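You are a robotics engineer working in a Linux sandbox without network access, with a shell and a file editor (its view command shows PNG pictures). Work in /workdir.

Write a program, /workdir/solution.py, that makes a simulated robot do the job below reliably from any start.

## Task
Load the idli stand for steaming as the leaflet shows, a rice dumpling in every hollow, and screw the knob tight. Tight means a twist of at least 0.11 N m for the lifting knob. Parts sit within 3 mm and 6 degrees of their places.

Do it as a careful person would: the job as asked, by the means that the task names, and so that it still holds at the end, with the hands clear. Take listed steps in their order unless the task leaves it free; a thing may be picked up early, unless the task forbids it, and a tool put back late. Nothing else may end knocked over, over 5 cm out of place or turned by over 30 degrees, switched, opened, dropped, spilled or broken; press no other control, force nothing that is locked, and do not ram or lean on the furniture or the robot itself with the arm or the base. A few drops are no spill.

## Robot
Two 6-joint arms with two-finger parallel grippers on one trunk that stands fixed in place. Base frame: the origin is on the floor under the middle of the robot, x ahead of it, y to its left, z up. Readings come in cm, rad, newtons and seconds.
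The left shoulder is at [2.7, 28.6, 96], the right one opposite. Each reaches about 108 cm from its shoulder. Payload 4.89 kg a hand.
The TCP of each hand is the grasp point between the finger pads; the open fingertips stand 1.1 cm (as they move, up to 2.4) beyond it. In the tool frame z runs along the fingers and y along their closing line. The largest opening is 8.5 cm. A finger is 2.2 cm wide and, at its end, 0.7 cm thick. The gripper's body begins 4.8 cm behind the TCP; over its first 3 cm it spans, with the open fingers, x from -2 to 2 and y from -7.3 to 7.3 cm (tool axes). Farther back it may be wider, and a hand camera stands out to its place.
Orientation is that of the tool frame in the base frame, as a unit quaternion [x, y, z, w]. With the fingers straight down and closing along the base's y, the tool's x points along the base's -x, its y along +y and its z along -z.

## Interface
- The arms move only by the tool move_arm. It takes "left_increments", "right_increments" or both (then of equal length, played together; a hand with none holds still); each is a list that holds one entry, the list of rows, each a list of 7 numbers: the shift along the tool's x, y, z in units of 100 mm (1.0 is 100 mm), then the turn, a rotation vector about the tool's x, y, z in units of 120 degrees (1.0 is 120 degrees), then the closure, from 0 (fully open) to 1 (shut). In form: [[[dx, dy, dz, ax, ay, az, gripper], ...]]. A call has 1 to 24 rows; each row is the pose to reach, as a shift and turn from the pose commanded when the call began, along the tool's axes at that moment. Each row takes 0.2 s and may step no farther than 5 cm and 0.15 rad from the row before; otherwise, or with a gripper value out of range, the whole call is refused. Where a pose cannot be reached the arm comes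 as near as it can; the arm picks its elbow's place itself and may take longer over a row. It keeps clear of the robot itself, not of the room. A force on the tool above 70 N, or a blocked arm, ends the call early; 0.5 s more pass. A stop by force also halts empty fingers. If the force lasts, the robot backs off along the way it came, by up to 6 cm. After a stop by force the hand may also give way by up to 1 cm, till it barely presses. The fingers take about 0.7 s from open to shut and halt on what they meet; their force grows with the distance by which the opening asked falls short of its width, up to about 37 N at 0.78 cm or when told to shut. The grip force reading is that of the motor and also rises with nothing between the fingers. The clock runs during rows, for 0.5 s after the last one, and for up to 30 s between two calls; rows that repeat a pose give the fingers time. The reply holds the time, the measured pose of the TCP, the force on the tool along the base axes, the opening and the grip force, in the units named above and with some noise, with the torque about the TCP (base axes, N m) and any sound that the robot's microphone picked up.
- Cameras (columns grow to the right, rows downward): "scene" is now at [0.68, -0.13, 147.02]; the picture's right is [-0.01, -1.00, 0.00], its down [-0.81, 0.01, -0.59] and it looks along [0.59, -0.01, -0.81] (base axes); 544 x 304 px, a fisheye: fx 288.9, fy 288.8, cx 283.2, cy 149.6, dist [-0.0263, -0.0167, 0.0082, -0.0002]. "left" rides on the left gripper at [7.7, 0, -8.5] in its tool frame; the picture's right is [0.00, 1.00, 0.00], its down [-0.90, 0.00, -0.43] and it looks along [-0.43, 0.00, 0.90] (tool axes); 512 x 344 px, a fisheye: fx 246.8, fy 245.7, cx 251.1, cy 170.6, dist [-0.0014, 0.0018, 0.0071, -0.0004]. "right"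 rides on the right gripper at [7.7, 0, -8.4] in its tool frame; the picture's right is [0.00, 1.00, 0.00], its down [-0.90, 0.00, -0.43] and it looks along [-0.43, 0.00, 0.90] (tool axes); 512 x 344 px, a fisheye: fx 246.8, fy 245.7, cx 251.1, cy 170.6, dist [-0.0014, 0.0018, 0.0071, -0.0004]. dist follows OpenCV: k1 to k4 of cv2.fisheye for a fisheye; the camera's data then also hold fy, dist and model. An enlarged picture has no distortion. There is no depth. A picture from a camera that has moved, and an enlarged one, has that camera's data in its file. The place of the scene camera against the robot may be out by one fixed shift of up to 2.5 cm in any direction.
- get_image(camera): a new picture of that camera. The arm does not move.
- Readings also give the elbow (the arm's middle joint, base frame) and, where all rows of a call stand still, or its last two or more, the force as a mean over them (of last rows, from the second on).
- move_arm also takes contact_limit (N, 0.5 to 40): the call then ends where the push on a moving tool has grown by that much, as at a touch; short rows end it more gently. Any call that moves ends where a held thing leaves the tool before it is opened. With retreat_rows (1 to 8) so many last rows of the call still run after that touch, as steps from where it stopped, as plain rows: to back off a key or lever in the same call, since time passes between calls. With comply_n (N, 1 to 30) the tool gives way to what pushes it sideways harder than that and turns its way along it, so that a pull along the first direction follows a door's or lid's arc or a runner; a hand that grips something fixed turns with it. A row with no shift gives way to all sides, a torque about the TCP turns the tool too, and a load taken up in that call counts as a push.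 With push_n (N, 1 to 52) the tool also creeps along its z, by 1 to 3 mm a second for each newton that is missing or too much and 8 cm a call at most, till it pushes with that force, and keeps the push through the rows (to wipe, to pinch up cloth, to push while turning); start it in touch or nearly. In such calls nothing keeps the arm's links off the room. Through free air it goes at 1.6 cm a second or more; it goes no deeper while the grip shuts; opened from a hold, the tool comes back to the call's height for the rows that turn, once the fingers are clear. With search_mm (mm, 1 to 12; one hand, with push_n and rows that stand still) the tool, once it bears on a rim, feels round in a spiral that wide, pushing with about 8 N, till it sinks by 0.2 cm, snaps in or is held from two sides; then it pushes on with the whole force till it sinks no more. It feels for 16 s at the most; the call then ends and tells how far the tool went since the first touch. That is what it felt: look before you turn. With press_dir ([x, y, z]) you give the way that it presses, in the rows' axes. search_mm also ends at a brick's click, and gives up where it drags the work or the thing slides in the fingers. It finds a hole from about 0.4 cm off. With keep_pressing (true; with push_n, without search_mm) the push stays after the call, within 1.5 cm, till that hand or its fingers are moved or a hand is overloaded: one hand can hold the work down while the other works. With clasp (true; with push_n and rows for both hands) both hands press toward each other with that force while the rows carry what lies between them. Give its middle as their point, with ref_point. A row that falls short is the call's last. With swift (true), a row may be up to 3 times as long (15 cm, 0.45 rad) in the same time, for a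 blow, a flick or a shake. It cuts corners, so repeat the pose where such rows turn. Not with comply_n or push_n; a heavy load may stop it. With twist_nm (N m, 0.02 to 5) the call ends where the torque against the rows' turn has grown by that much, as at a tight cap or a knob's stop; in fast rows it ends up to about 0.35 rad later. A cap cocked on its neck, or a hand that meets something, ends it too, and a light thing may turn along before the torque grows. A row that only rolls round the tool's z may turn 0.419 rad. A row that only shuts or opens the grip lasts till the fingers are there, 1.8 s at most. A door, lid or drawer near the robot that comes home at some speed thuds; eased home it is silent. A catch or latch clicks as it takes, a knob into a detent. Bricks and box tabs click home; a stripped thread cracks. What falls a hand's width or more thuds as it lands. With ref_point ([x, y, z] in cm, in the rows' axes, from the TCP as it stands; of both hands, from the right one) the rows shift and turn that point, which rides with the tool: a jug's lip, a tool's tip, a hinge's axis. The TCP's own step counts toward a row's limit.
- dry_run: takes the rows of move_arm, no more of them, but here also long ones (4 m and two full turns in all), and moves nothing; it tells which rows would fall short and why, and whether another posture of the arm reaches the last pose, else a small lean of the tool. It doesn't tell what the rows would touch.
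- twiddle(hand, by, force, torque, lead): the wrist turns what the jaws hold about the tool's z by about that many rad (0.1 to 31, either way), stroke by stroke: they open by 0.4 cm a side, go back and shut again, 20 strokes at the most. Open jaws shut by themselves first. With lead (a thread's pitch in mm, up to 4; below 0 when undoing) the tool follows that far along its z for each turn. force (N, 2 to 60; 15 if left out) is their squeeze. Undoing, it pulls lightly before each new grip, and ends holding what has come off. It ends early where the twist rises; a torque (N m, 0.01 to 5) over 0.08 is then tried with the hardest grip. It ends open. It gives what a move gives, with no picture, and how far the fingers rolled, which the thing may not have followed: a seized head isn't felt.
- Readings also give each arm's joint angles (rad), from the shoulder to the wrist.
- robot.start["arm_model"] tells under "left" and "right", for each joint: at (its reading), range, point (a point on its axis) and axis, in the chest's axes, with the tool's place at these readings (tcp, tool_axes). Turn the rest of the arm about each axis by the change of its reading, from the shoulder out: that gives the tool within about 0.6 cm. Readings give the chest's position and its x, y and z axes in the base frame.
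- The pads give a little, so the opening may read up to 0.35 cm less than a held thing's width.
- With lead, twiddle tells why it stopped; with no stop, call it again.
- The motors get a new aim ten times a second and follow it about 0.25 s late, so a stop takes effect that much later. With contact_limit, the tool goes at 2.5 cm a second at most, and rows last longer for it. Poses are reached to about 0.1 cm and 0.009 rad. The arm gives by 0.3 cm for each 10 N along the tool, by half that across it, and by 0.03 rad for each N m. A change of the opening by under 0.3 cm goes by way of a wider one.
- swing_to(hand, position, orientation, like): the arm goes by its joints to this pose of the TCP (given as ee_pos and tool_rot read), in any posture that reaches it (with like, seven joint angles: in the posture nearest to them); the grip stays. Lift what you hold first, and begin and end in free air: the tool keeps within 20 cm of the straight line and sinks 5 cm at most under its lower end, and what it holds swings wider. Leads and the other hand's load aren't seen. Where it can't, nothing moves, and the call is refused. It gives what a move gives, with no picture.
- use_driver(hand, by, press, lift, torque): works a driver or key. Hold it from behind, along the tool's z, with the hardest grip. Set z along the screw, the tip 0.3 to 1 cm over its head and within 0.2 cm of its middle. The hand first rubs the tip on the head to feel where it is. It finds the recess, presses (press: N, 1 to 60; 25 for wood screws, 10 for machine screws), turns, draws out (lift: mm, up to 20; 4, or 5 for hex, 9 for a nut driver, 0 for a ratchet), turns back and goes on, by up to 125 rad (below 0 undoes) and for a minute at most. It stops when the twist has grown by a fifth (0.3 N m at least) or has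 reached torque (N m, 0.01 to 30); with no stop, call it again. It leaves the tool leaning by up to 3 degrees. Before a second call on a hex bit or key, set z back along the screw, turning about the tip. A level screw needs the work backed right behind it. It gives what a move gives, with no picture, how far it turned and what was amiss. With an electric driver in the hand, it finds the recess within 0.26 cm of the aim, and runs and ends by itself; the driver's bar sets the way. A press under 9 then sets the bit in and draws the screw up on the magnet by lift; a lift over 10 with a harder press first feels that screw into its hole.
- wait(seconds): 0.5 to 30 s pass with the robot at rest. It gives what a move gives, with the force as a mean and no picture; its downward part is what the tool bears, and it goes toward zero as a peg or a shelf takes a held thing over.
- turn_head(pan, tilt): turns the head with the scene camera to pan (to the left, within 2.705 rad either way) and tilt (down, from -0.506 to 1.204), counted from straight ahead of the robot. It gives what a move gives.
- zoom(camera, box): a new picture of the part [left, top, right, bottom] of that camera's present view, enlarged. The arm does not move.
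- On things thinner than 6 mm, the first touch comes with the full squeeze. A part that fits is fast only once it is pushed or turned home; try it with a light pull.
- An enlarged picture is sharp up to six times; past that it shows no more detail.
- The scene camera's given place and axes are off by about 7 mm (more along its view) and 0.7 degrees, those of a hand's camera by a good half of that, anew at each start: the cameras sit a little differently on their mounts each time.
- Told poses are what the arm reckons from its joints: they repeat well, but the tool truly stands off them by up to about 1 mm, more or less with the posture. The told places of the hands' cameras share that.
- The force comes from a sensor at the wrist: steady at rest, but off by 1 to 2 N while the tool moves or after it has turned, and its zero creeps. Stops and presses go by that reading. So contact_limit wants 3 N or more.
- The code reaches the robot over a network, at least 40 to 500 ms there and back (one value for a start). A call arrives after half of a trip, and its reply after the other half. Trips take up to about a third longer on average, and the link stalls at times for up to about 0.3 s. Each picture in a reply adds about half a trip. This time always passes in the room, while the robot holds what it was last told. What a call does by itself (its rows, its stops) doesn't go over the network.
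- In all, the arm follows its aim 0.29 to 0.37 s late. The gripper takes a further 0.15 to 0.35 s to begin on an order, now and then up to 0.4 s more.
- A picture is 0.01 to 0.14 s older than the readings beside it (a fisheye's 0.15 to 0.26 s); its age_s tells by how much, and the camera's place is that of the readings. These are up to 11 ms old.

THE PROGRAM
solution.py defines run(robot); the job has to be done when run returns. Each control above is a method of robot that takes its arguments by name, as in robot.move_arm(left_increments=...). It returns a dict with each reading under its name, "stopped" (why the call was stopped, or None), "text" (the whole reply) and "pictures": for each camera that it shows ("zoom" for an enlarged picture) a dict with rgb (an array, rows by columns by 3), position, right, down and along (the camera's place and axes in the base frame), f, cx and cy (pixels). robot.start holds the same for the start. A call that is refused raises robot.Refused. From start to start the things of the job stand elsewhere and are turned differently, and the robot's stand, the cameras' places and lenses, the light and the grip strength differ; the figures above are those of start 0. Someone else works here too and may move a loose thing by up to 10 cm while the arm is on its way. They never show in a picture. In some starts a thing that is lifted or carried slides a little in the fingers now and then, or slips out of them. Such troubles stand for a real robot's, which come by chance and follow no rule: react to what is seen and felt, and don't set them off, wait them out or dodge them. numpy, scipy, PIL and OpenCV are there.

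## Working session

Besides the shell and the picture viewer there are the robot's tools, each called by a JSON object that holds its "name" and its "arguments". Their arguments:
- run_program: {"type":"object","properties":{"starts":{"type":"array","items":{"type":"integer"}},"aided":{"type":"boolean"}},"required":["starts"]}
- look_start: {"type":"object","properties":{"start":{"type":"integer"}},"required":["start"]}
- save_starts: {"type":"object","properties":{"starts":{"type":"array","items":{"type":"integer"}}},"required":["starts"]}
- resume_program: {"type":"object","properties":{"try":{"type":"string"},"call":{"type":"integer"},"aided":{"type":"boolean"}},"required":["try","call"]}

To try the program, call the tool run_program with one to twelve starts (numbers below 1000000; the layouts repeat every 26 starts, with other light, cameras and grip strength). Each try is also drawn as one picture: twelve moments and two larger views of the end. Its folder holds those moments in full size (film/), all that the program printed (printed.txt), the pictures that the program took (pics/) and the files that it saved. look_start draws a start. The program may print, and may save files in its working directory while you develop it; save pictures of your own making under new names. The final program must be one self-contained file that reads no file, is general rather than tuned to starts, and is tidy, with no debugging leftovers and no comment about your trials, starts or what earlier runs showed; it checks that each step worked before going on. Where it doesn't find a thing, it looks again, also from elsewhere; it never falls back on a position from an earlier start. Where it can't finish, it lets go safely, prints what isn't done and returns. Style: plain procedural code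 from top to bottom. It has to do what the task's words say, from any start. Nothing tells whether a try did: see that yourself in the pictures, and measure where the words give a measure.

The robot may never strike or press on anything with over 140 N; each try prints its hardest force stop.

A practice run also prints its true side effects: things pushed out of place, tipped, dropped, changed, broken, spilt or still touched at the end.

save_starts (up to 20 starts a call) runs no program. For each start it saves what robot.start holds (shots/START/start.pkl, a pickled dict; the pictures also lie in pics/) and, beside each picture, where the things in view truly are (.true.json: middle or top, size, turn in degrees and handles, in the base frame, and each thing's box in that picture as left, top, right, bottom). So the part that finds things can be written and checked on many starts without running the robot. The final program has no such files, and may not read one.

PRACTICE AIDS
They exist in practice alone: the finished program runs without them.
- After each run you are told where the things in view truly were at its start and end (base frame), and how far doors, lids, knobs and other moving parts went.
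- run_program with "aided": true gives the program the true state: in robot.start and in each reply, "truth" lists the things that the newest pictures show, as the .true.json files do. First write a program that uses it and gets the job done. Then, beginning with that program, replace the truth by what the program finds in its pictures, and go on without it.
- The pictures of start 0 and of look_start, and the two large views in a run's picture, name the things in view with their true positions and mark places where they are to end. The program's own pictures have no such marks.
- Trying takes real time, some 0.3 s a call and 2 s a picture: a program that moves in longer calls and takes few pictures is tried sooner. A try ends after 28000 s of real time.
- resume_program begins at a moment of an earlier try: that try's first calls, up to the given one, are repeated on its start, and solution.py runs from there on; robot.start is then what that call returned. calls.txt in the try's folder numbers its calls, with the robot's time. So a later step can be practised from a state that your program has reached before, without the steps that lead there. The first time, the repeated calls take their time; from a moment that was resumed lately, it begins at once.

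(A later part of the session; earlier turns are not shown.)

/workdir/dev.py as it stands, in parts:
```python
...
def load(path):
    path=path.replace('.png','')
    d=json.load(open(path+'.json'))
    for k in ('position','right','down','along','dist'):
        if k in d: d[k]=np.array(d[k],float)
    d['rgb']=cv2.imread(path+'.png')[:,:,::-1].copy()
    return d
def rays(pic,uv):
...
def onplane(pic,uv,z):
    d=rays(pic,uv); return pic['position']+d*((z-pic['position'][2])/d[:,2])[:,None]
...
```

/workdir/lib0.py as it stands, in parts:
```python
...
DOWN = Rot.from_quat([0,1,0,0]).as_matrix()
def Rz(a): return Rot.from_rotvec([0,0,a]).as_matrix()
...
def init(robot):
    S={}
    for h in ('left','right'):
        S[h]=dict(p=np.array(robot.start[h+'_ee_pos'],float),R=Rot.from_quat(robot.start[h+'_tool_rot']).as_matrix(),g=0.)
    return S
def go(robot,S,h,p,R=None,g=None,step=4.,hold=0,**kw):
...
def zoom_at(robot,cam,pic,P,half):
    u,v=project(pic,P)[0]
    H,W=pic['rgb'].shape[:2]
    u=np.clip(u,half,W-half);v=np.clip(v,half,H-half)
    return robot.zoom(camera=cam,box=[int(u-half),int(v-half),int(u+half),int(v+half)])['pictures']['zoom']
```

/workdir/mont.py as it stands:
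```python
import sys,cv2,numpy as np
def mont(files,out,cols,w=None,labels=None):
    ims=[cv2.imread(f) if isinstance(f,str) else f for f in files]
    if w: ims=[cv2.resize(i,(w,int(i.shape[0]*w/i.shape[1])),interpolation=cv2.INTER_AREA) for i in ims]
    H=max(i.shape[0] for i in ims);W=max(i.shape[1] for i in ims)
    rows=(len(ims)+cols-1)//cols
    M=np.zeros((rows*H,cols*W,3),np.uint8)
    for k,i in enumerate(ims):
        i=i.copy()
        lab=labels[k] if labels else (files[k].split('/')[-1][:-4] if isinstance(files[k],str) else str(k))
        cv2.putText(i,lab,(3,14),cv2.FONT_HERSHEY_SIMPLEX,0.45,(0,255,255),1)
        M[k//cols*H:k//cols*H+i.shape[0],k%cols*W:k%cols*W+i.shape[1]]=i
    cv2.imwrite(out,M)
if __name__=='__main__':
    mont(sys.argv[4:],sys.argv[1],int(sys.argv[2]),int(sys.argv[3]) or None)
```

View /workdir/pics/m1.png

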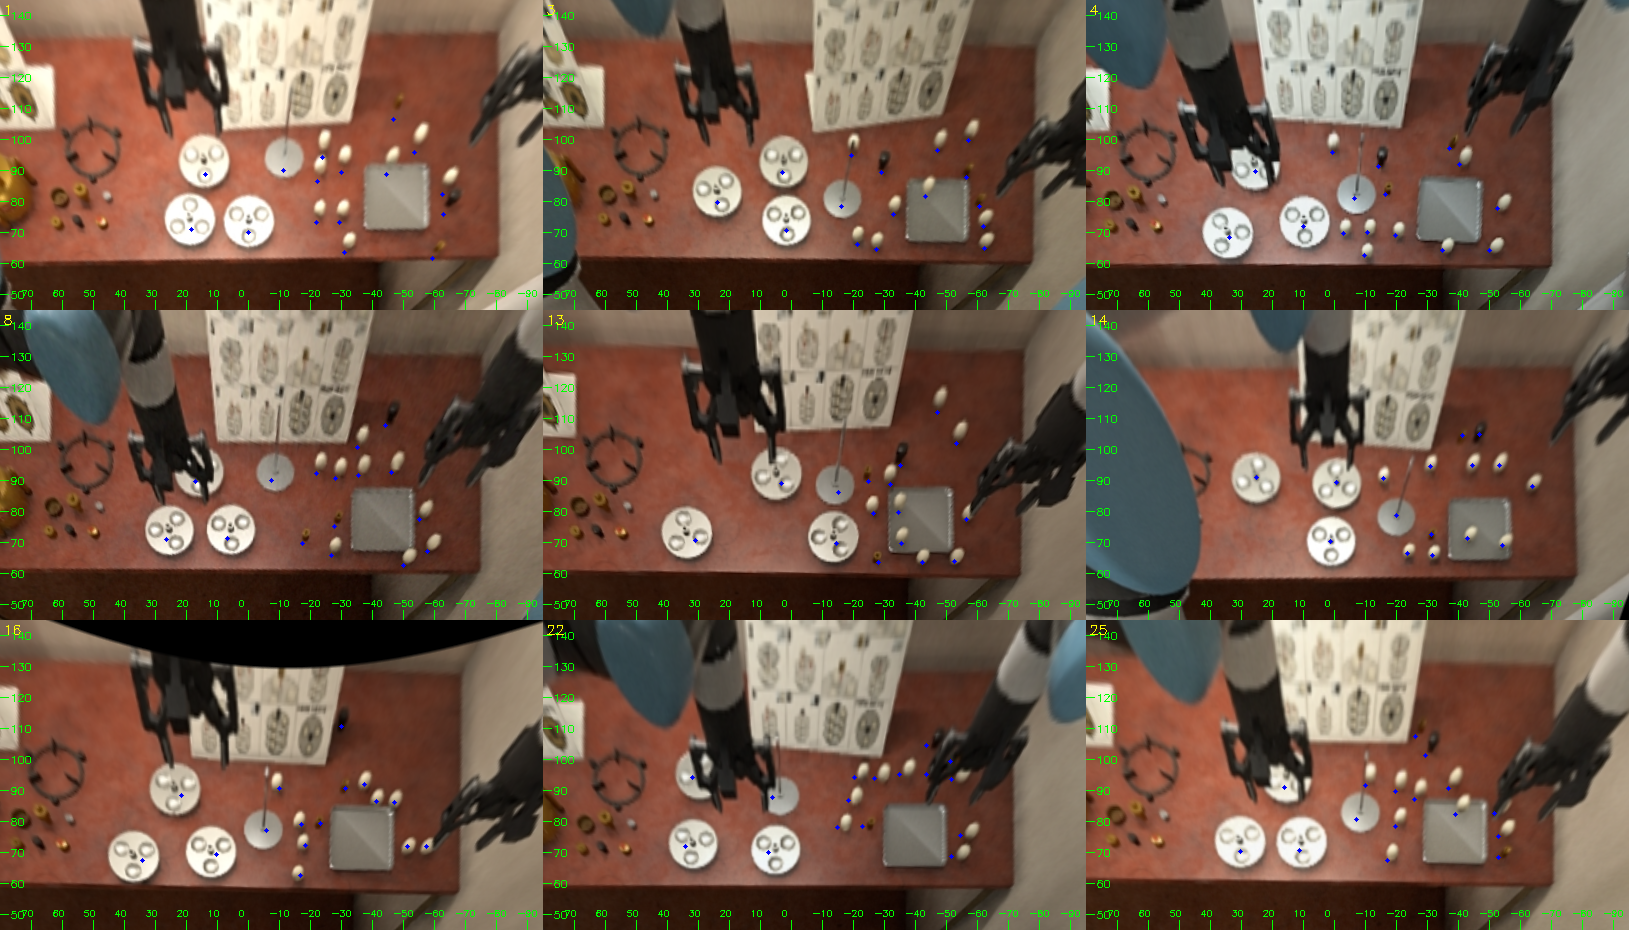

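```bash
cd /workdir; python3 - <<'EOF'
from dev import *
np.set_printoptions(precision=2,suppress=True)
p=load('shots/0/pics/000_right')
print('wall/floor',onplane(p,[[190,20],[191,100],[193,170]],0))
print('table corner',onplane(p,[[111,180],[117,230],[300,182]],74))
# plate
p=load('runs/005_start0/pics/021_zoom')
for z in (76.8,): 
    a=onplane(p,[[172,250],[322,250],[200,258],[295,258],[247,194],[247,220],[247,299]],z);print(a,a[1]-a[0],a[3]-a[2])
p=load('runs/005_start0/pics/022_zoom')
for z in (74.9,75.1,75.3):
    a=onplane(p,[[89,200],[419,200],[254,50],[254,340],[208,127],[322,127],[265,73],[265,182]],z);print(z,a)
p=load('runs/005_start0/pics/028_zoom')
a=onplane(p,[[195,290],[354,290],[224,290],[324,290],[274,225],[274,354]],75.9);print(a)
a=onplane(p,[[240,282],[308,282]],75.6);print(a)
p=load('runs/005_start0/pics/015_zoom')
a=onplane(p,[[249,285],[289,285],[243,272],[296,272]],89.1);print(a)
p=load('runs/005_start0/pics/017_zoom')
a=onplane(p,[[66,240],[460,240],[226,266],[299,266]],74.6);print(a)
for s in (0,5,9):
    st=pickle.load(open(f'shots/{s}/start.pkl','rb'))
    print(st['chest position'],st['chest axes'])
    for h in ('left','right'):
        m=st['arm_model'][h];P=np.array(m['point']);A=np.array(m['axis'])
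        n=A[1]
        f=lambda v:np.linalg.norm(v-n*(v@n))
        print(h,P[0],f(P[3]-P[1]),f(P[4]-P[3]),(P[5]-P[0])@n,(P[6]-P[5])@A[5],np.linalg.norm(np.array(m['tcp'])-P[6]),(m['tcp']-P[5])@np.array(m['tool_axes'][2]), m['range'])
    for c in ('left','right'):
        q=st['pictures'][c]
        print(c,q['position']-st[c+'_ee_pos'],q['along'],q['right'],q['f'],q['cx'],q['cy'],q['dist'],q['rgb'].shape)
EOF
```

```text
wall/floor [[ 25.84 -74.47   0.  ]
 [ 62.22 -75.35   0.  ]
 [ 97.1  -77.33   0.  ]]
table corner [[ 64.03 -73.5   74.  ]
 [ 75.64 -75.81  74.  ]
 [ 64.26 -40.52  74.  ]]
[[76.29 30.25 76.8 ]
 [76.3  32.3  76.8 ]
 [76.42 30.63 76.8 ]
 [76.42 31.93 76.8 ]
 [75.41 31.28 76.8 ]
 [75.81 31.28 76.8 ]
 [77.1  31.27 76.8 ]] [0.   2.06 0.  ] [0.   1.31 0.  ]
74.9 [[75.61 23.42 74.9 ]
 [75.64 39.2  74.9 ]
 [68.72 31.33 74.9 ]
 [84.69 31.27 74.9 ]
 [71.98 29.29 74.9 ]
 [71.99 34.32 74.9 ]
 [69.64 31.79 74.9 ]
 [74.67 31.82 74.9 ]]
75.1 [[75.51 23.51 75.1 ]
 [75.53 39.11 75.1 ]
 [68.69 31.33 75.1 ]
 [84.48 31.28 75.1 ]
 [71.92 29.32 75.1 ]
 [71.92 34.28 75.1 ]
 [69.6  31.78 75.1 ]
 [74.58 31.82 75.1 ]]
75.3 [[75.4  23.6  75.3 ]
 [75.42 39.02 75.3 ]
 [68.66 31.33 75.3 ]
 [84.27 31.28 75.3 ]
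 [71.85 29.34 75.3 ]
 [71.86 34.25 75.3 ]
 [69.56 31.78 75.3 ]
 [74.48 31.82 75.3 ]]
[[ 82.83 -27.05  75.9 ]
 [ 82.83 -25.03  75.9 ]
 [ 82.83 -26.68  75.9 ]
 [ 82.83 -25.41  75.9 ]
 [ 81.84 -26.04  75.9 ]
 [ 83.86 -26.04  75.9 ]]
[[ 82.93 -26.48  75.6 ]
 [ 82.93 -25.6   75.6 ]]
[[ 78.05 -12.97  89.1 ]
 [ 78.05 -12.4   89.1 ]
 [ 77.79 -13.06  89.1 ]
 [ 77.8  -12.3   89.1 ]]
[[ 77.96 -18.53  74.6 ]
 [ 77.97  -6.74  74.6 ]
 [ 78.85 -13.76  74.6 ]
 [ 78.85 -11.55  74.6 ]]
[-0.01, -0.0, 96.01] [[1.0, 0.0, 0.0], [0.0, 1.0, 0.0], [0.0, 0.0, 1.0]]
left [ 6. 42.  0.] 42.49765640793708 39.19797152091856 -13.401442 9.995666000000002 14.200000000000001 24.198783000000002 [[-2.96706, 2.96706], [-1.65806, 1.95477], [0.0, 0.0], [0.03491, 2.86234], [-1.15192, 4.76475], [-2.96706, 2.96706], [-3.05433, 3.05433]]
right [  6. -42.   0.] 42.497588240150236 39.19754043963224 13.405175000000003 -9.996315000000005 14.200007042251775 24.207534 [[-2.96706, 2.96706], [-1.65806, 1.95477], [0.0, 0.0], [0.03491, 2.86234], [-1.15192, 4.76475], [-2.96706, 2.96706], [-3.05433, 3.05433]]
left [-7.67 -0.01  8.47] [ 0.43  0.   -0.9 ] [0. 1. 0.] 246.8 251.1 170.6 [-0.    0.    0.01 -0.  ] (344, 512, 3)
right [-7.63  0.05  8.5 ] [ 0.43 -0.   -0.9 ] [0. 1. 0.] 246.8 251.1 170.6 [-0.    0.    0.01 -0.  ] (344, 512, 3)
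[-0.01, 0.0, 96.0] [[1.0, 0.0, 0.0], [0.0, 1.0, 0.0], [0.0, 0.0, 1.0]]
left [ 6. 42.  0.] 42.501016403205384 39.19837858379539 -13.40243 10.001052 14.210003518648403 24.203608000000003 [[-2.96706, 2.96706], [-1.65806, 1.95477], [0.0, 0.0], [0.03491, 2.86234], [-1.15192, 4.76475], [-2.96706, 2.96706], [-3.05433, 3.05433]]
right [  6. -42.   0.] 42.50215785545442 39.20375073760504 13.397057 -10.004972999999996 14.210007037295933 24.201932 [[-2.96706, 2.96706], [-1.65806, 1.95477], [0.0, 0.0], [0.03491, 2.86234], [-1.15192, 4.76475], [-2.96706, 2.96706], [-3.05433, 3.05433]]
left [-7.64  0.04  8.48] [ 0.43  0.   -0.9 ] [-0.  1.  0.] 246.8 251.1 170.6 [-0.    0.    0.01 -0.  ] (344, 512, 3)
right [-7.66  0.09  8.51] [ 0.43  0.   -0.9 ] [0. 1. 0.] 246.8 251.1 170.6 [-0.    0.    0.01 -0.  ] (344, 512, 3)
[-0.0, -0.01, 95.99] [[1.0, 0.0, 0.0], [0.0, 1.0, 0.0], [0.0, 0.0, 1.0]]
left [ 6. 42.  0.] 42.49856152727452 39.20075619581992 -13.394140000000002 9.997068000000002 14.200000000000001 24.200242000000003 [[-2.96706, 2.96706], [-1.65806, 1.95477], [0.0, 0.0], [0.03491, 2.86234], [-1.15192, 4.76475], [-2.96706, 2.96706], [-3.05433, 3.05433]]
right [  6. -42.   0.] 42.49692419887814 39.199989763672775 13.401129000000001 -9.996577000000002 14.210007037295936 24.205095 [[-2.96706, 2.96706], [-1.65806, 1.95477], [0.0, 0.0], [0.03491, 2.86234], [-1.15192, 4.76475], [-2.96706, 2.96706], [-3.05433, 3.05433]]
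left [-7.71  0.    8.46] [ 0.43 -0.   -0.9 ] [ 0.  1. -0.] 246.8 251.1 170.6 [-0.    0.    0.01 -0.  ] (344, 512, 3)
right [-7.82 -0.07  8.51] [ 0.43  0.   -0.9 ] [0. 1. 0.] 246.8 251.1 170.6 [-0.    0.    0.01 -0.  ] (344, 512, 3)
```

```bash
cd /workdir; cat >> lib0.py <<'EOF'
def tilted(az,tilt,roll=0.):
    """fingers lean by tilt toward azimuth az; camera on the low side for roll 0"""
    return Rz(az) @ Rot.from_rotvec([0,-tilt,0]).as_matrix() @ DOWN @ Rz(roll)
def wrap(a): return (a+np.pi)%(2*np.pi)-np.pi
def ik(hand,p,R):
    s=1 if hand=='right' else -1
    B=np.array([6,-42*s,96.]); z=R[:,2]; W=np.asarray(p)-24.2*z-B
    d=np.hypot(W[0],W[1])
    psi=np.arctan2(W[1],W[0])-s*np.arcsin(13.4/d)
    u=np.array([np.cos(psi),np.sin(psi),0]); n=np.array([-u[1],u[0],0])
    a5=np.cross(z,n); a5/=np.linalg.norm(a5)
    w1=W-10*a5
    r,h=w1@u,w1[2]; L=np.hypot(r,h)
    j7=np.arctan2(np.cross(-a5,R[:,0])@z,-a5@R[:,0])
    return dict(reach=L,psi=psi,j6=np.arccos(-z@n),j7=j7,w1=B+w1-s*13.4*n,W=B+W)
def show(r,h):
    print('  ',r['time'],r['stopped'],r[h+'_ee_pos'],r[h+'_tool_rot'],'F',r[h+'_wrist_force'],'T',r[h+'_ft_torque'],'w',r[h+'_grip_width'],r[h+'_grasp_force'],'q',r[h+'_joint angles'])
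def things(robot,cam='scene',names=('plate','stand')):
    r=robot.get_image(camera=cam)
    T=r.get('truth',[])
    if isinstance(T,dict): T=T['things']
    for t in T:
        if any(n in t['name'] for n in names): print('     truth',t['name'],t['centre'],t['yaw'],t['tilt'],t['foot_top_z'])
    return r['pictures'][cam],T
EOF
cat lib0.py > solution.py; cat >> solution.py <<'EOF'
def run(robot):
    S=init(robot)
    print(type(robot.start['truth']))
    robot.turn_head(pan=0.0, tilt=0.75)
    # gripper from the side
    go(robot,S,'left',[60,10,105],tilted(-np.pi/2,0))
    pic,T=things(robot)
    zoom_at(robot,'scene',pic,[60,10,113],55)
    go(robot,S,'left',[60,10,105],g=0.76,hold=4)
    zoom_at(robot,'scene',pic,[60,10,113],55)
    robot.get_image(camera='left')
    go(robot,S,'left',[60,10,105],g=0.5,hold=4)
    th=np.radians(33); az=np.radians(-30)
    R=tilted(az,th)
    hub=np.array([76.3,6.4,75.25])
    tcp=hub-2.37*R[:,2]-1.1*R[:,0]
    print(ik('left',tcp,R))
    go(robot,S,'left',tcp+[0,0,8],R)
    pic,T=things(robot,'left')
    r=go(robot,S,'left',tcp+[0,0,0.5],R); show(r,'left')
    pic,T=things(robot,'left')
    pic,T=things(robot)
    zoom_at(robot,'scene',pic,hub+[0,0,3],40)
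    r=go(robot,S,'left',tcp,R); show(r,'left')
    r=go(robot,S,'left',tcp,R,g=1,hold=5); show(r,'left')
    show(robot.wait(seconds=0.5),'left')
    zoom_at(robot,'scene',pic,hub+[0,0,3],40)
    pic,T=things(robot,'left')
    r=go(robot,S,'left',tcp+[0,0,17],R,step=2.5); show(r,'left')
    show(robot.wait(seconds=0.5),'left')
    pic,T=things(robot,'left')
    zoom_at(robot,'left',pic,hub+[0,0,17],100)
    d=np.array([78.2-76.3,-12.8-6.4,0])
    r=go(robot,S,'left',tcp+d+[0,0,16],R,step=2.5); show(r,'left')
    pic,T=things(robot)
    zoom_at(robot,'scene',pic,[78.2,-12.8,88],40)
    pic,T=things(robot,'left')
    for z in (14.5,13,10,6,3,1.5,0):
        r=go(robot,S,'left',tcp+d+[0,0,z],R,step=1,contact_limit=6); show(r,'left')
        pic,T=things(robot)
        if r['stopped']: break
    zoom_at(robot,'scene',pic,[78.2,-12.8,82],40)
    robot.get_image(camera='left')
    r=go(robot,S,'left',S['left']['p'],R,g=0.55,hold=4); show(r,'left')
    r=go(robot,S,'left',S['left']['p']-6*R[:,2],R); show(r,'left')
    r=go(robot,S,'left',[60,25,100],R); show(r,'left')
    pic,T=things(robot)
    zoom_at(robot,'scene',pic,[78.2,-12.8,82],40)
EOF
```

```text
(no output)
```

{"name": "run_program", "arguments": {"starts": [0], "aided": true}}

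```text
start 0: the program ran to its end; ended at 49 s after 48 calls; force stops 0; side effects: none; picture: runs/006_start0/film.png
truly, at the start (base frame, cm): stand foot middle [78.2, -12.8, 81.5], turned 0.0 degrees; idli plate middle [76.3, 6.4, 75.4], turned -96.0 degrees; rice dumpling middle [68.5, -7.2, 75.7], turned -178.0 degrees; rice dumpling middle [87.9, -57.2, 75.7], turned -89.0 degrees; rice dumpling middle [91.3, -43.6, 75.7], turned -179.0 degrees; brass spacer middle [90.1, -15.9, 74.9], turned -62.0 degrees; idli plate middle [76.8, 31.4, 75.4], turned 23.0 degrees; rice dumpling middle [96.3, -23.0, 75.7], turned 149.0 degrees; rice dumpling middle [82.4, -46.0, 76.1], turned 20.0 degrees; rice dumpling middle [66.4, -49.2, 75.7], turned 100.0 degrees; brass spacer middle [82.8, -26.2, 74.9], turned 144.0 degrees; idli plate middle [95.5, 1.0, 75.4], turned -87.0 degrees; rice dumpling middle [71.6, -41.6, 76.1], turned -178.0 degrees; rice dumpling middle [104.9, -47.5, 75.7], turned 132.0 degrees; rice dumpling middle [77.5, -57.3, 75.7], turned -102.0 degrees; lifting knob middle [101.5, -32.6, 75.7], turned -138.0 degrees
truly, at the end (base frame, cm): stand foot middle [78.2, -12.8, 81.5], turned 0.0 degrees; idli plate middle [78.2, -12.8, 77.0], turned -96.0 degrees; rice dumpling middle [68.5, -7.2, 75.7], turned -178.0 degrees; rice dumpling middle [87.9, -57.2, 75.7], turned -89.0 degrees; rice dumpling middle [91.3, -43.6, 75.7], turned -179.0 degrees; brass spacer middle [90.1, -15.9, 74.9], turned -62.0 degrees; idli plate middle [76.8, 31.4, 75.4], turned 23.0 degrees; rice dumpling middle [96.3, -23.0, 75.7], turned 149.0 degrees; rice dumpling middle [82.4, -46.0, 76.1], turned 20.0 degrees; rice dumpling middle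 [66.4, -49.2, 75.7], turned 100.0 degrees; brass spacer middle [82.8, -26.2, 74.9], turned 144.0 degrees; idli plate middle [95.5, 1.0, 75.4], turned -87.0 degrees; rice dumpling middle [71.6, -41.6, 76.1], turned -178.0 degrees; rice dumpling middle [104.9, -47.5, 75.7], turned 132.0 degrees; rice dumpling middle [77.5, -57.3, 75.7], turned -102.0 degrees; lifting knob middle [101.5, -32.6, 75.7], turned -138.0 degrees
.34] got [77.91, -12.68, 79.47] [0.249, 0.925, -0.074, 0.276] F [1.7, -1.0, 1.2] w 1.95 36.9 t 40.2
   40.2 None [77.91, -12.68, 79.47] [0.249, 0.925, -0.074, 0.276] F [1.7, -1.0, 1.2] T [0.07, 0.11, 0.02] w 1.95 36.9 q [0.497, 1.028, 0.0, 1.19, 2.798, 1.555, -0.024]
     truth stand foot [78.2, -12.8, 81.5] 0.0 0 [74.0, 89.1]
     truth idli plate [78.2, -12.8, 77.0] -96.0 0 [75.6, 78.4]
     truth idli plate [76.8, 31.4, 75.4] 23.0 0 [74.0, 76.8]
     truth idli plate [95.5, 1.0, 75.4] -87.0 0 [74.0, 76.8]
stopped stopped in row 2 (left hand): the force on the tool changed by as much as was asked; the commanded pose now lies on the row's line, as far along as the tool got
left cmd [ 77.88 -12.62  77.84] got [77.9, -12.68, 79.47] [0.249, 0.925, -0.074, 0.276] F [0.4, -0.2, 1.7] w 1.95 36.8 t 41.7
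   41.7 stopped in row 2 (left hand): the force on the tool changed by as much as was asked; the commanded pose now lies on the row's line, as far along as the tool got [77.9, -12.68, 79.47] [0.249, 0.925, -0.074, 0.276] F [0.4, -0.2, 1.7] T [-0.04, -0.06, -0.01] w 1.95 36.8 q [0.497, 1.028, 0.0, 1.19, 2.8, 1.555, -0.024]
     truth stand foot [78.2, -12.8, 81.5] 0.0 0 [74.0, 89.1]
     truth idli plate [78.2, -12.8, 77.0] -96.0 0 [75.6, 78.4]
     truth idli plate [76.8, 31.4, 75.4] 23.0 0 [74.0, 76.8]
     truth idli plate [95.5, 1.0, 75.4] -87.0 0 [74.0, 76.8]
left cmd [ 77.9  -12.68  79.47] got [77.92, -12.67, 79.48] [0.246, 0.927, -0.074, 0.273] F [-0.1, -0.1, 0.1] w 3.87 0.1 t 44.3
   44.3 None [77.92, -12.67, 79.48] [0.246, 0.927, -0.074, 0.273] F [-0.1, -0.1, 0.1] T [0.01, -0.01, 0.01] w 3.87 0.1 q [0.497, 1.028, 0.0, 1.187, 2.789, 1.557, -0.017]
left cmd [ 75.07 -11.05  84.5 ] got [75.03, -11.05, 84.49] [0.246, 0.927, -0.074, 0.273] F [0.6, 0.0, -0.1] w 3.87 0.0 t 45.7
   45.7 None [75.03, -11.05, 84.49] [0.246, 0.927, -0.074, 0.273] F [0.6, 0.0, -0.1] T [0.0, 0.04, -0.06] w 3.87 0.0 q [0.496, 0.888, 0.0, 1.323, 2.787, 1.557, -0.019]
left cmd [ 60.  25. 100.] got [59.97, 24.88, 100.02] [0.246, 0.926, -0.075, 0.275] F [0.1, -0.4, 0.2] w 3.87 0.0 t 48.7
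   48.7 None [59.97, 24.88, 100.02] [0.246, 0.926, -0.075, 0.275] F [0.1, -0.4, 0.2] T [0.1, 0.03, 0.02] w 3.87 0.0 q [-0.07, 0.026, 0.0, 2.169, 2.69, 1.26, -0.51]
     truth stand foot [78.2, -12.8, 81.5] 0.0 0 [74.0, 89.1]
     truth idli plate [78.2, -12.8, 77.0] -96.0 0 [75.6, 78.4]
     truth idli plate [76.8, 31.4, 75.4] 23.0 0 [74.0, 76.8]
     truth idli plate [95.5, 1.0, 75.4] -87.0 0 [74.0, 76.8]
```

```bash
cd /workdir; grep -v "truth\|^left cmd" runs/006_start0/printed.txt | cut -c1-220 ; cd runs/006_start0/pics; ls *.png | tr '\n' ' '; python3 ../../../mont.py /workdir/pics/m1.png 3 0 *_zoom.png 017_left.png
```

```text
<class 'list'>
{'reach': np.float64(55.49793077413158), 'psi': np.float64(-0.25062614348026435), 'j6': np.float64(1.4234314689534804), 'j7': np.float64(0.23061780903193185), 'w1': array([59.67627073, 28.25839184, 92.83038079]), 'W': ar
   14.7 None [75.97, 6.53, 78.37] [0.25, 0.926, -0.074, 0.275] F [-0.3, 0.3, 0.6] T [0.01, 0.03, 0.0] w 4.29 0.1 q [0.251, 0.836, 0.0, 1.651, 3.049, 1.422, -0.232]
   16.4 None [75.97, 6.53, 77.87] [0.249, 0.926, -0.073, 0.275] F [-0.5, 0.6, 0.9] T [-0.06, 0.01, -0.03] w 4.29 0.1 q [0.251, 0.846, 0.0, 1.651, 3.058, 1.422, -0.232]
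   19.1 None [75.96, 6.53, 77.87] [0.25, 0.926, -0.074, 0.275] F [-1.0, 0.1, 1.3] T [-0.03, -0.04, 0.03] w 1.95 37.0 q [0.251, 0.846, 0.0, 1.651, 3.058, 1.422, -0.232]
   20.2 None [75.96, 6.53, 77.87] [0.25, 0.926, -0.074, 0.275] F [-0.6, 0.4, 1.1] T [-0.06, 0.01, -0.01] w 1.95 36.7 q [0.251, 0.846, 0.0, 1.651, 3.058, 1.422, -0.232]
   23.0 None [75.99, 6.52, 94.85] [0.25, 0.926, -0.074, 0.275] F [-0.2, 0.3, -0.5] T [-0.05, 0.01, -0.06] w 1.95 36.7 q [0.251, 0.571, 0.0, 1.595, 2.726, 1.422, -0.232]
   24.2 None [76.01, 6.52, 94.86] [0.249, 0.926, -0.073, 0.275] F [0.2, 0.7, -0.4] T [-0.08, 0.06, -0.08] w 1.95 36.9 q [0.251, 0.571, 0.0, 1.595, 2.726, 1.422, -0.232]
   27.1 None [77.84, -12.68, 93.89] [0.249, 0.926, -0.073, 0.275] F [0.4, 1.1, 0.0] T [-0.11, 0.12, -0.13] w 1.95 36.7 q [0.497, 0.841, 0.0, 1.14, 2.559, 1.557, -0.024]
   29.4 None [77.88, -12.63, 92.36] [0.249, 0.926, -0.073, 0.275] F [-0.6, -0.2, -0.6] T [0.03, -0.05, 0.04] w 1.95 36.5 q [0.497, 0.857, 0.0, 1.152, 2.587, 1.555, -0.024]
   31.1 None [77.9, -12.66, 90.88] [0.249, 0.926, -0.073, 0.275] F [-0.2, 0.3, -0.6] T [-0.04, 0.01, 0.0] w 1.95 36.5 q [0.497, 0.874, 0.0, 1.161, 2.613, 1.555, -0.024]
   33.5 None [77.85, -12.66, 87.86] [0.249, 0.926, -0.073, 0.275] F [-0.2, 0.0, -1.3] T [0.0, -0.06, 0.01] w 1.95 36.6 q [0.497, 0.911, 0.0, 1.178, 2.667, 1.555, -0.024]
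   36.2 None [77.91, -12.66, 83.87] [0.249, 0.926, -0.073, 0.275] F [0.5, 0.1, -1.3] T [-0.05, 0.04, -0.03] w 1.95 36.2 q [0.497, 0.965, 0.0, 1.189, 2.731, 1.555, -0.024]
   38.5 None [77.86, -12.66, 80.84] [0.249, 0.926, -0.073, 0.275] F [-1.2, 0.2, -1.2] T [-0.04, -0.15, 0.03] w 1.95 37.1 q [0.497, 1.007, 0.0, 1.192, 2.777, 1.555, -0.024]
   40.2 None [77.91, -12.68, 79.47] [0.249, 0.925, -0.074, 0.276] F [1.7, -1.0, 1.2] T [0.07, 0.11, 0.02] w 1.95 36.9 q [0.497, 1.028, 0.0, 1.19, 2.798, 1.555, -0.024]
stopped stopped in row 2 (left hand): the force on the tool changed by as much as was asked; the commanded pose now lies on the row's line, as far along as the tool got
   41.7 stopped in row 2 (left hand): the force on the tool changed by as much as was asked; the commanded pose now lies on the row's line, as far along as the tool got [77.9, -12.68, 79.47] [0.249, 0.925, -0.074, 0.276]
   44.3 None [77.92, -12.67, 79.48] [0.246, 0.927, -0.074, 0.273] F [-0.1, -0.1, 0.1] T [0.01, -0.01, 0.01] w 3.87 0.1 q [0.497, 1.028, 0.0, 1.187, 2.789, 1.557, -0.017]
   45.7 None [75.03, -11.05, 84.49] [0.246, 0.927, -0.074, 0.273] F [0.6, 0.0, -0.1] T [0.0, 0.04, -0.06] w 3.87 0.0 q [0.496, 0.888, 0.0, 1.323, 2.787, 1.557, -0.019]
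   48.7 None [59.97, 24.88, 100.02] [0.246, 0.926, -0.075, 0.275] F [0.1, -0.4, 0.2] T [0.1, 0.03, 0.02] w 3.87 0.0 q [-0.07, 0.026, 0.0, 2.169, 2.69, 1.26, -0.51]
000_left.png 000_right.png 000_scene.png 003_scene.png 004_zoom.png 006_zoom.png 007_left.png 011_left.png 013_left.png 014_scene.png 015_zoom.png 020_zoom.png 021_left.png 024_left.png 025_zoom.png 028_scene.png 029_zoom.png 030_left.png 032_scene.png 034_scene.png 036_scene.png 038_scene.png 040_scene.png 042_scene.png 044_scene.png 045_zoom.png 046_left.png 051_scene.png 052_zoom.png [ WARN:0@0.090] global loadsave.cpp:275 findDecoder imread_('017_left.png'): can't open/read file: check file path/integrity
Traceback (most recent call last):
  File "/workdir/runs/006_start0/pics/../../../mont.py", line 15, in <module>
    mont(sys.argv[4:],sys.argv[1],int(sys.argv[2]),int(sys.argv[3]) or None)
    ~~~~^^^^^^^^^^^^^^^^^^^^^^^^^^^^^^^^^^^^^^^^^^^^^^^^^^^^^^^^^^^^^^^^^^^^
  File "/workdir/runs/006_start0/pics/../../../mont.py", line 5, in mont
    H=max(i.shape[0] for i in ims);W=max(i.shape[1] for i in ims)
  File "/workdir/runs/006_start0/pics/../../../mont.py", line 5, in <genexpr>
    H=max(i.shape[0] for i in ims);W=max(i.shape[1] for i in ims)
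          ^^^^^^^
AttributeError: 'NoneType' object has no attribute 'shape'
```

```bash
cd /workdir/runs/006_start0/pics; python3 ../../../mont.py /workdir/pics/m1.png 3 0 004_zoom.png 006_zoom.png 020_zoom.png 025_zoom.png 029_zoom.png 045_zoom.png 007_left.png 030_left.png 046_left.png
```

```text
(no output)
```

View /workdir/pics/m1.png

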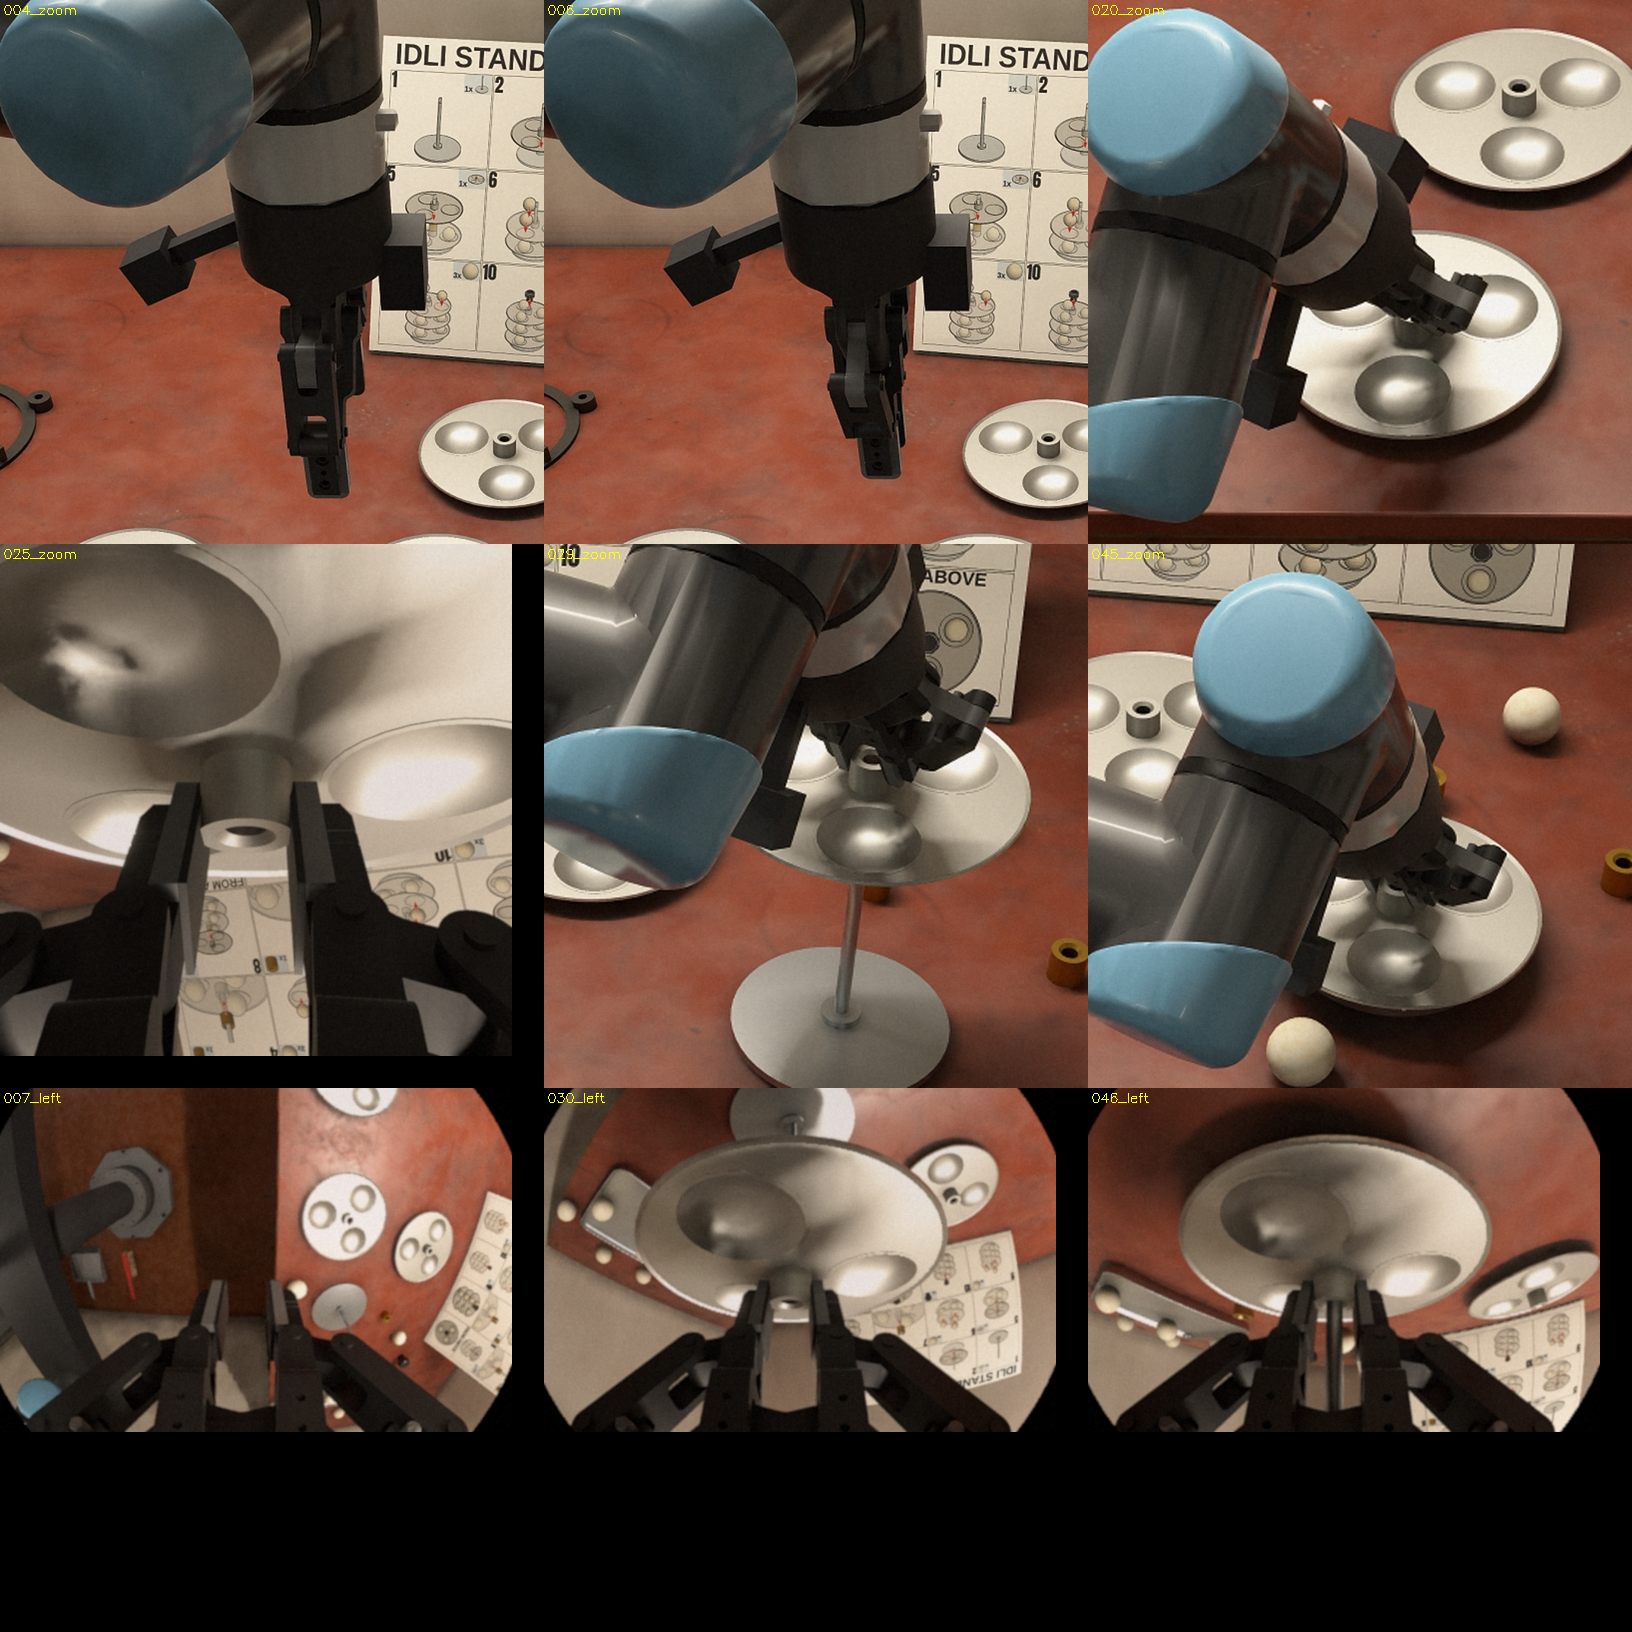

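```bash
cd /workdir; python3 - <<'EOF'
from dev import *
from lib0 import *
np.set_printoptions(precision=2,suppress=True)
R=tilted(-np.pi/2,0);T=np.array([60,10,105.])
# scene-camera offset from the hub of the far plate and near things
p=load('runs/006_start0/pics/004_zoom')
print('hub seen at',onplane(p,[[504,439]],76.8),'true 95.5,1.0')
def bp(p,uv,y):
    d=rays(p,uv); n=R[:,1]
    t=((T+y*n-p['position'])@n)/(d@n)
    return (p['position']+d*t[:,None]-T)@R
print(R)
print('tip near finger',bp(p,[[309,497],[349,497]],-4.9))
print('link',bp(p,[[280,348],[327,348],[290,450],[336,450]],-6.5))
for y in (-1.5,-2): print('box',y,bp(p,[[382,250],[422,250],[382,309],[423,309]],y))
print('box far top',bp(p,[[391,213],[426,213]],1.5))
print('cyl',bp(p,[[241,255],[391,225],[228,160],[385,120],[398,120]],0))
print('cam',bp(p,[[120,268],[150,306],[192,287],[165,246]],-1.25))
p=load('runs/006_start0/pics/006_zoom')
print('tip closed',bp(p,[[317,478],[357,478]],-1.7))
im=cv2.imread('runs/006_start0/pics/004_zoom.png')
cv2.imwrite('pics/m1.png',cv2.resize((255*(im/255.)**0.55).astype(np.uint8),None,fx=2,fy=2))
EOF
```

```text
hub seen at [[94.48 -1.71 76.8 ]] true 95.5,1.0
[[-0.  1.  0.]
 [ 1.  0.  0.]
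 [ 0.  0. -1.]]
tip near finger [[-0.45 -4.9   1.41]
 [-2.62 -4.9   1.42]]
link [[-0.23 -6.5  -9.29]
 [-2.47 -6.5  -9.29]
 [-0.07 -6.5  -3.1 ]
 [-2.41 -6.5  -3.1 ]]
box -1.5 [[ -4.93  -1.5  -11.66]
 [ -6.9   -1.5  -11.66]
 [ -4.74  -1.5   -8.28]
 [ -6.83  -1.5   -8.28]]
box -2 [[ -4.97  -2.   -11.95]
 [ -6.93  -2.   -11.95]
 [ -4.79  -2.    -8.6 ]
 [ -6.86  -2.    -8.6 ]]
box far top [[ -5.23   1.5  -12.05]
 [ -7.01   1.5  -12.05]]
cyl [[  2.36   0.   -10.52]
 [ -5.32  -0.   -12.2 ]
 [  2.32   0.   -15.65]
 [ -5.31  -0.   -17.64]
 [ -5.92  -0.   -17.64]]
cam [[  8.24  -1.25 -10.51]
 [  7.13  -1.25  -8.31]
 [  4.81  -1.25  -9.42]
 [  5.78  -1.25 -11.74]]
tip closed [[-0.46 -1.7   2.74]
 [-2.73 -1.7   2.74]]
```

View /workdir/pics/m1.png

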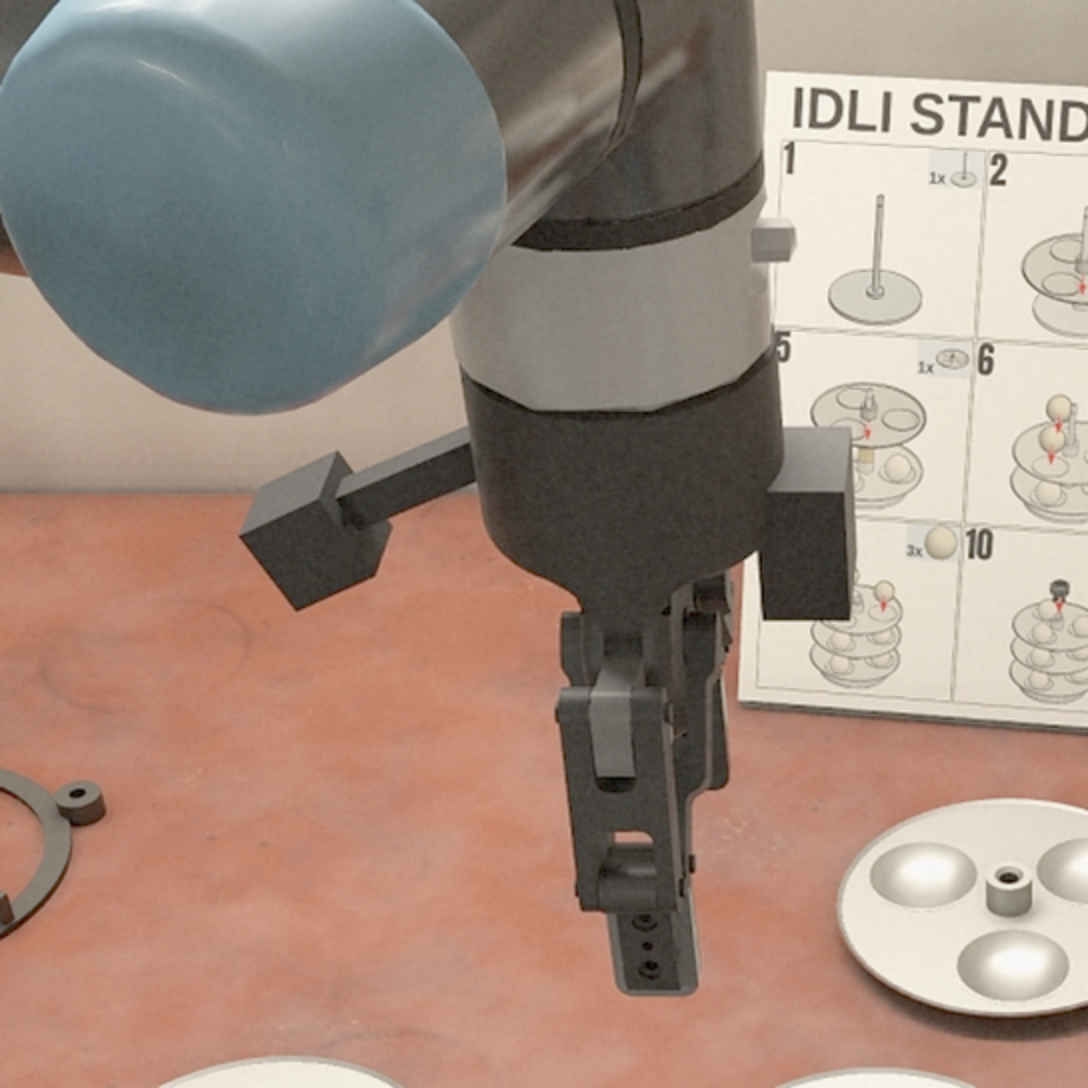

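```bash
cd /workdir; cat >> lib0.py <<'EOF'
def ext(w): return np.interp(w,[0,2,3.5,5,6.5,8.5],[2.4,2.37,2.25,2.05,1.7,1.1])
def near(T,name,xy):
    L=[t for t in T if name in t['name']]
    return min(L,key=lambda t:np.hypot(t['centre'][0]-xy[0],t['centre'][1]-xy[1]))
def hollows(c,yaw): return [np.array(c[:2])+4.5*np.array([np.cos(np.radians(yaw-90+120*k)),np.sin(np.radians(yaw-90+120*k))]) for k in range(3)]
def onstand(robot,c):
    pic,T=things(robot,names=())
    for t in T:
        d=np.array(t['centre'][:2])-c
        if np.hypot(*d)<8: print('     truth',t['name'],np.round(d,2),'r %.2f a %.1f'%(np.hypot(*d),np.degrees(np.arctan2(d[1],d[0]))),t['centre'][2],t['yaw'],t['tilt'],t['foot_top_z'])
    return pic,T
EOF
cat lib0.py > solution.py; cat >> solution.py <<'EOF'
def run(robot):
    S=init(robot); S['left']['g']=0.55
    C=np.array([78.2,-12.8])
    go(robot,S,'left',[50,40,108],tilted(0,0))
    h='right'
    H=hollows(C,-96); print(H)
    src=[[68.5,-7.2,75.7],[71.6,-41.6,76.1],[82.4,-46,76.1]]
    for k,(az,err) in enumerate(((0,(0,0)),(60,(0.6,0)),(-40,(0,0.6)))):
        th=np.radians(22)
        R=tilted(np.radians([20,-10,-10][k]),th)
        p=np.array(src[k]); tcp=p-1.2*R[:,2]
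        go(robot,S,h,[tcp[0]-3,tcp[1],97],R,g=0.3)
        go(robot,S,h,tcp+[0,0,7],R)
        things(robot,h,())
        show(go(robot,S,h,tcp,R),h)
        show(go(robot,S,h,tcp,R,g=1-[3.1,2.9,0][k]/8.5,hold=3),h)
        show(go(robot,S,h,tcp+[0,0,20],R),h)
        pic,T=things(robot,h,())
        zoom_at(robot,h,pic,p+[0,0,20],70)
        R=tilted(np.radians(az),th)
        q=np.array([*(H[k]+err),77.5]); tcp=q-1.2*R[:,2]
        go(robot,S,h,tcp+[0,0,17],R)
        go(robot,S,h,tcp+[0,0,2],R)
        show(go(robot,S,h,tcp+[0,0,-0.5],R,step=1,contact_limit=3),h)
        onstand(robot,C)
        show(go(robot,S,h,S[h]['p'],R,g=0.45,hold=2),h)
        show(go(robot,S,h,S[h]['p']+[0,0,16],R),h)
        onstand(robot,C)
        things(robot,h,())
    # spacer
    th=np.radians(30); R=tilted(np.radians(0),th)
    p=np.array([82.8,-26.2,74.2]); tcp=p-2.37*R[:,2]-1.1*R[:,0]
    go(robot,S,h,tcp+[0,0,20],R,g=0.5)
    go(robot,S,h,tcp+[0,0,7],R)
    things(robot,h,())
    show(go(robot,S,h,tcp,R),h)
    show(go(robot,S,h,tcp,R,g=1,hold=3),h)
    show(go(robot,S,h,tcp+[0,0,17],R),h)
    pic,T=things(robot,h,('spacer',))
    zoom_at(robot,h,pic,p+[0,0,18],50)
    R=tilted(np.radians(54),th)
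    p=np.array([78.2+0.15,-12.8-0.1,74.2]); tcp=p-2.37*R[:,2]-1.1*R[:,0]
    show(go(robot,S,h,tcp+[0,0,16],R),h)
    pic,T=things(robot,h,('spacer',))
    zoom_at(robot,h,pic,p+[0,0,16],60)
    for z in (14.5,13,9,3.5):
        r=go(robot,S,h,tcp+[0,0,z],R,step=1,contact_limit=6); show(r,h)
        onstand(robot,C)
        if r['stopped']: break
    things(robot,h,())
    show(go(robot,S,h,S[h]['p'],R,g=0.65,hold=2),h)
    show(go(robot,S,h,S[h]['p']+[0,0,16],R),h)
    go(robot,S,h,[60,-40,100],R)
    pic,T=onstand(robot,C)
    zoom_at(robot,'scene',pic,[78.2,-12.8,82],40)
EOF
```

```text
(no output)
```

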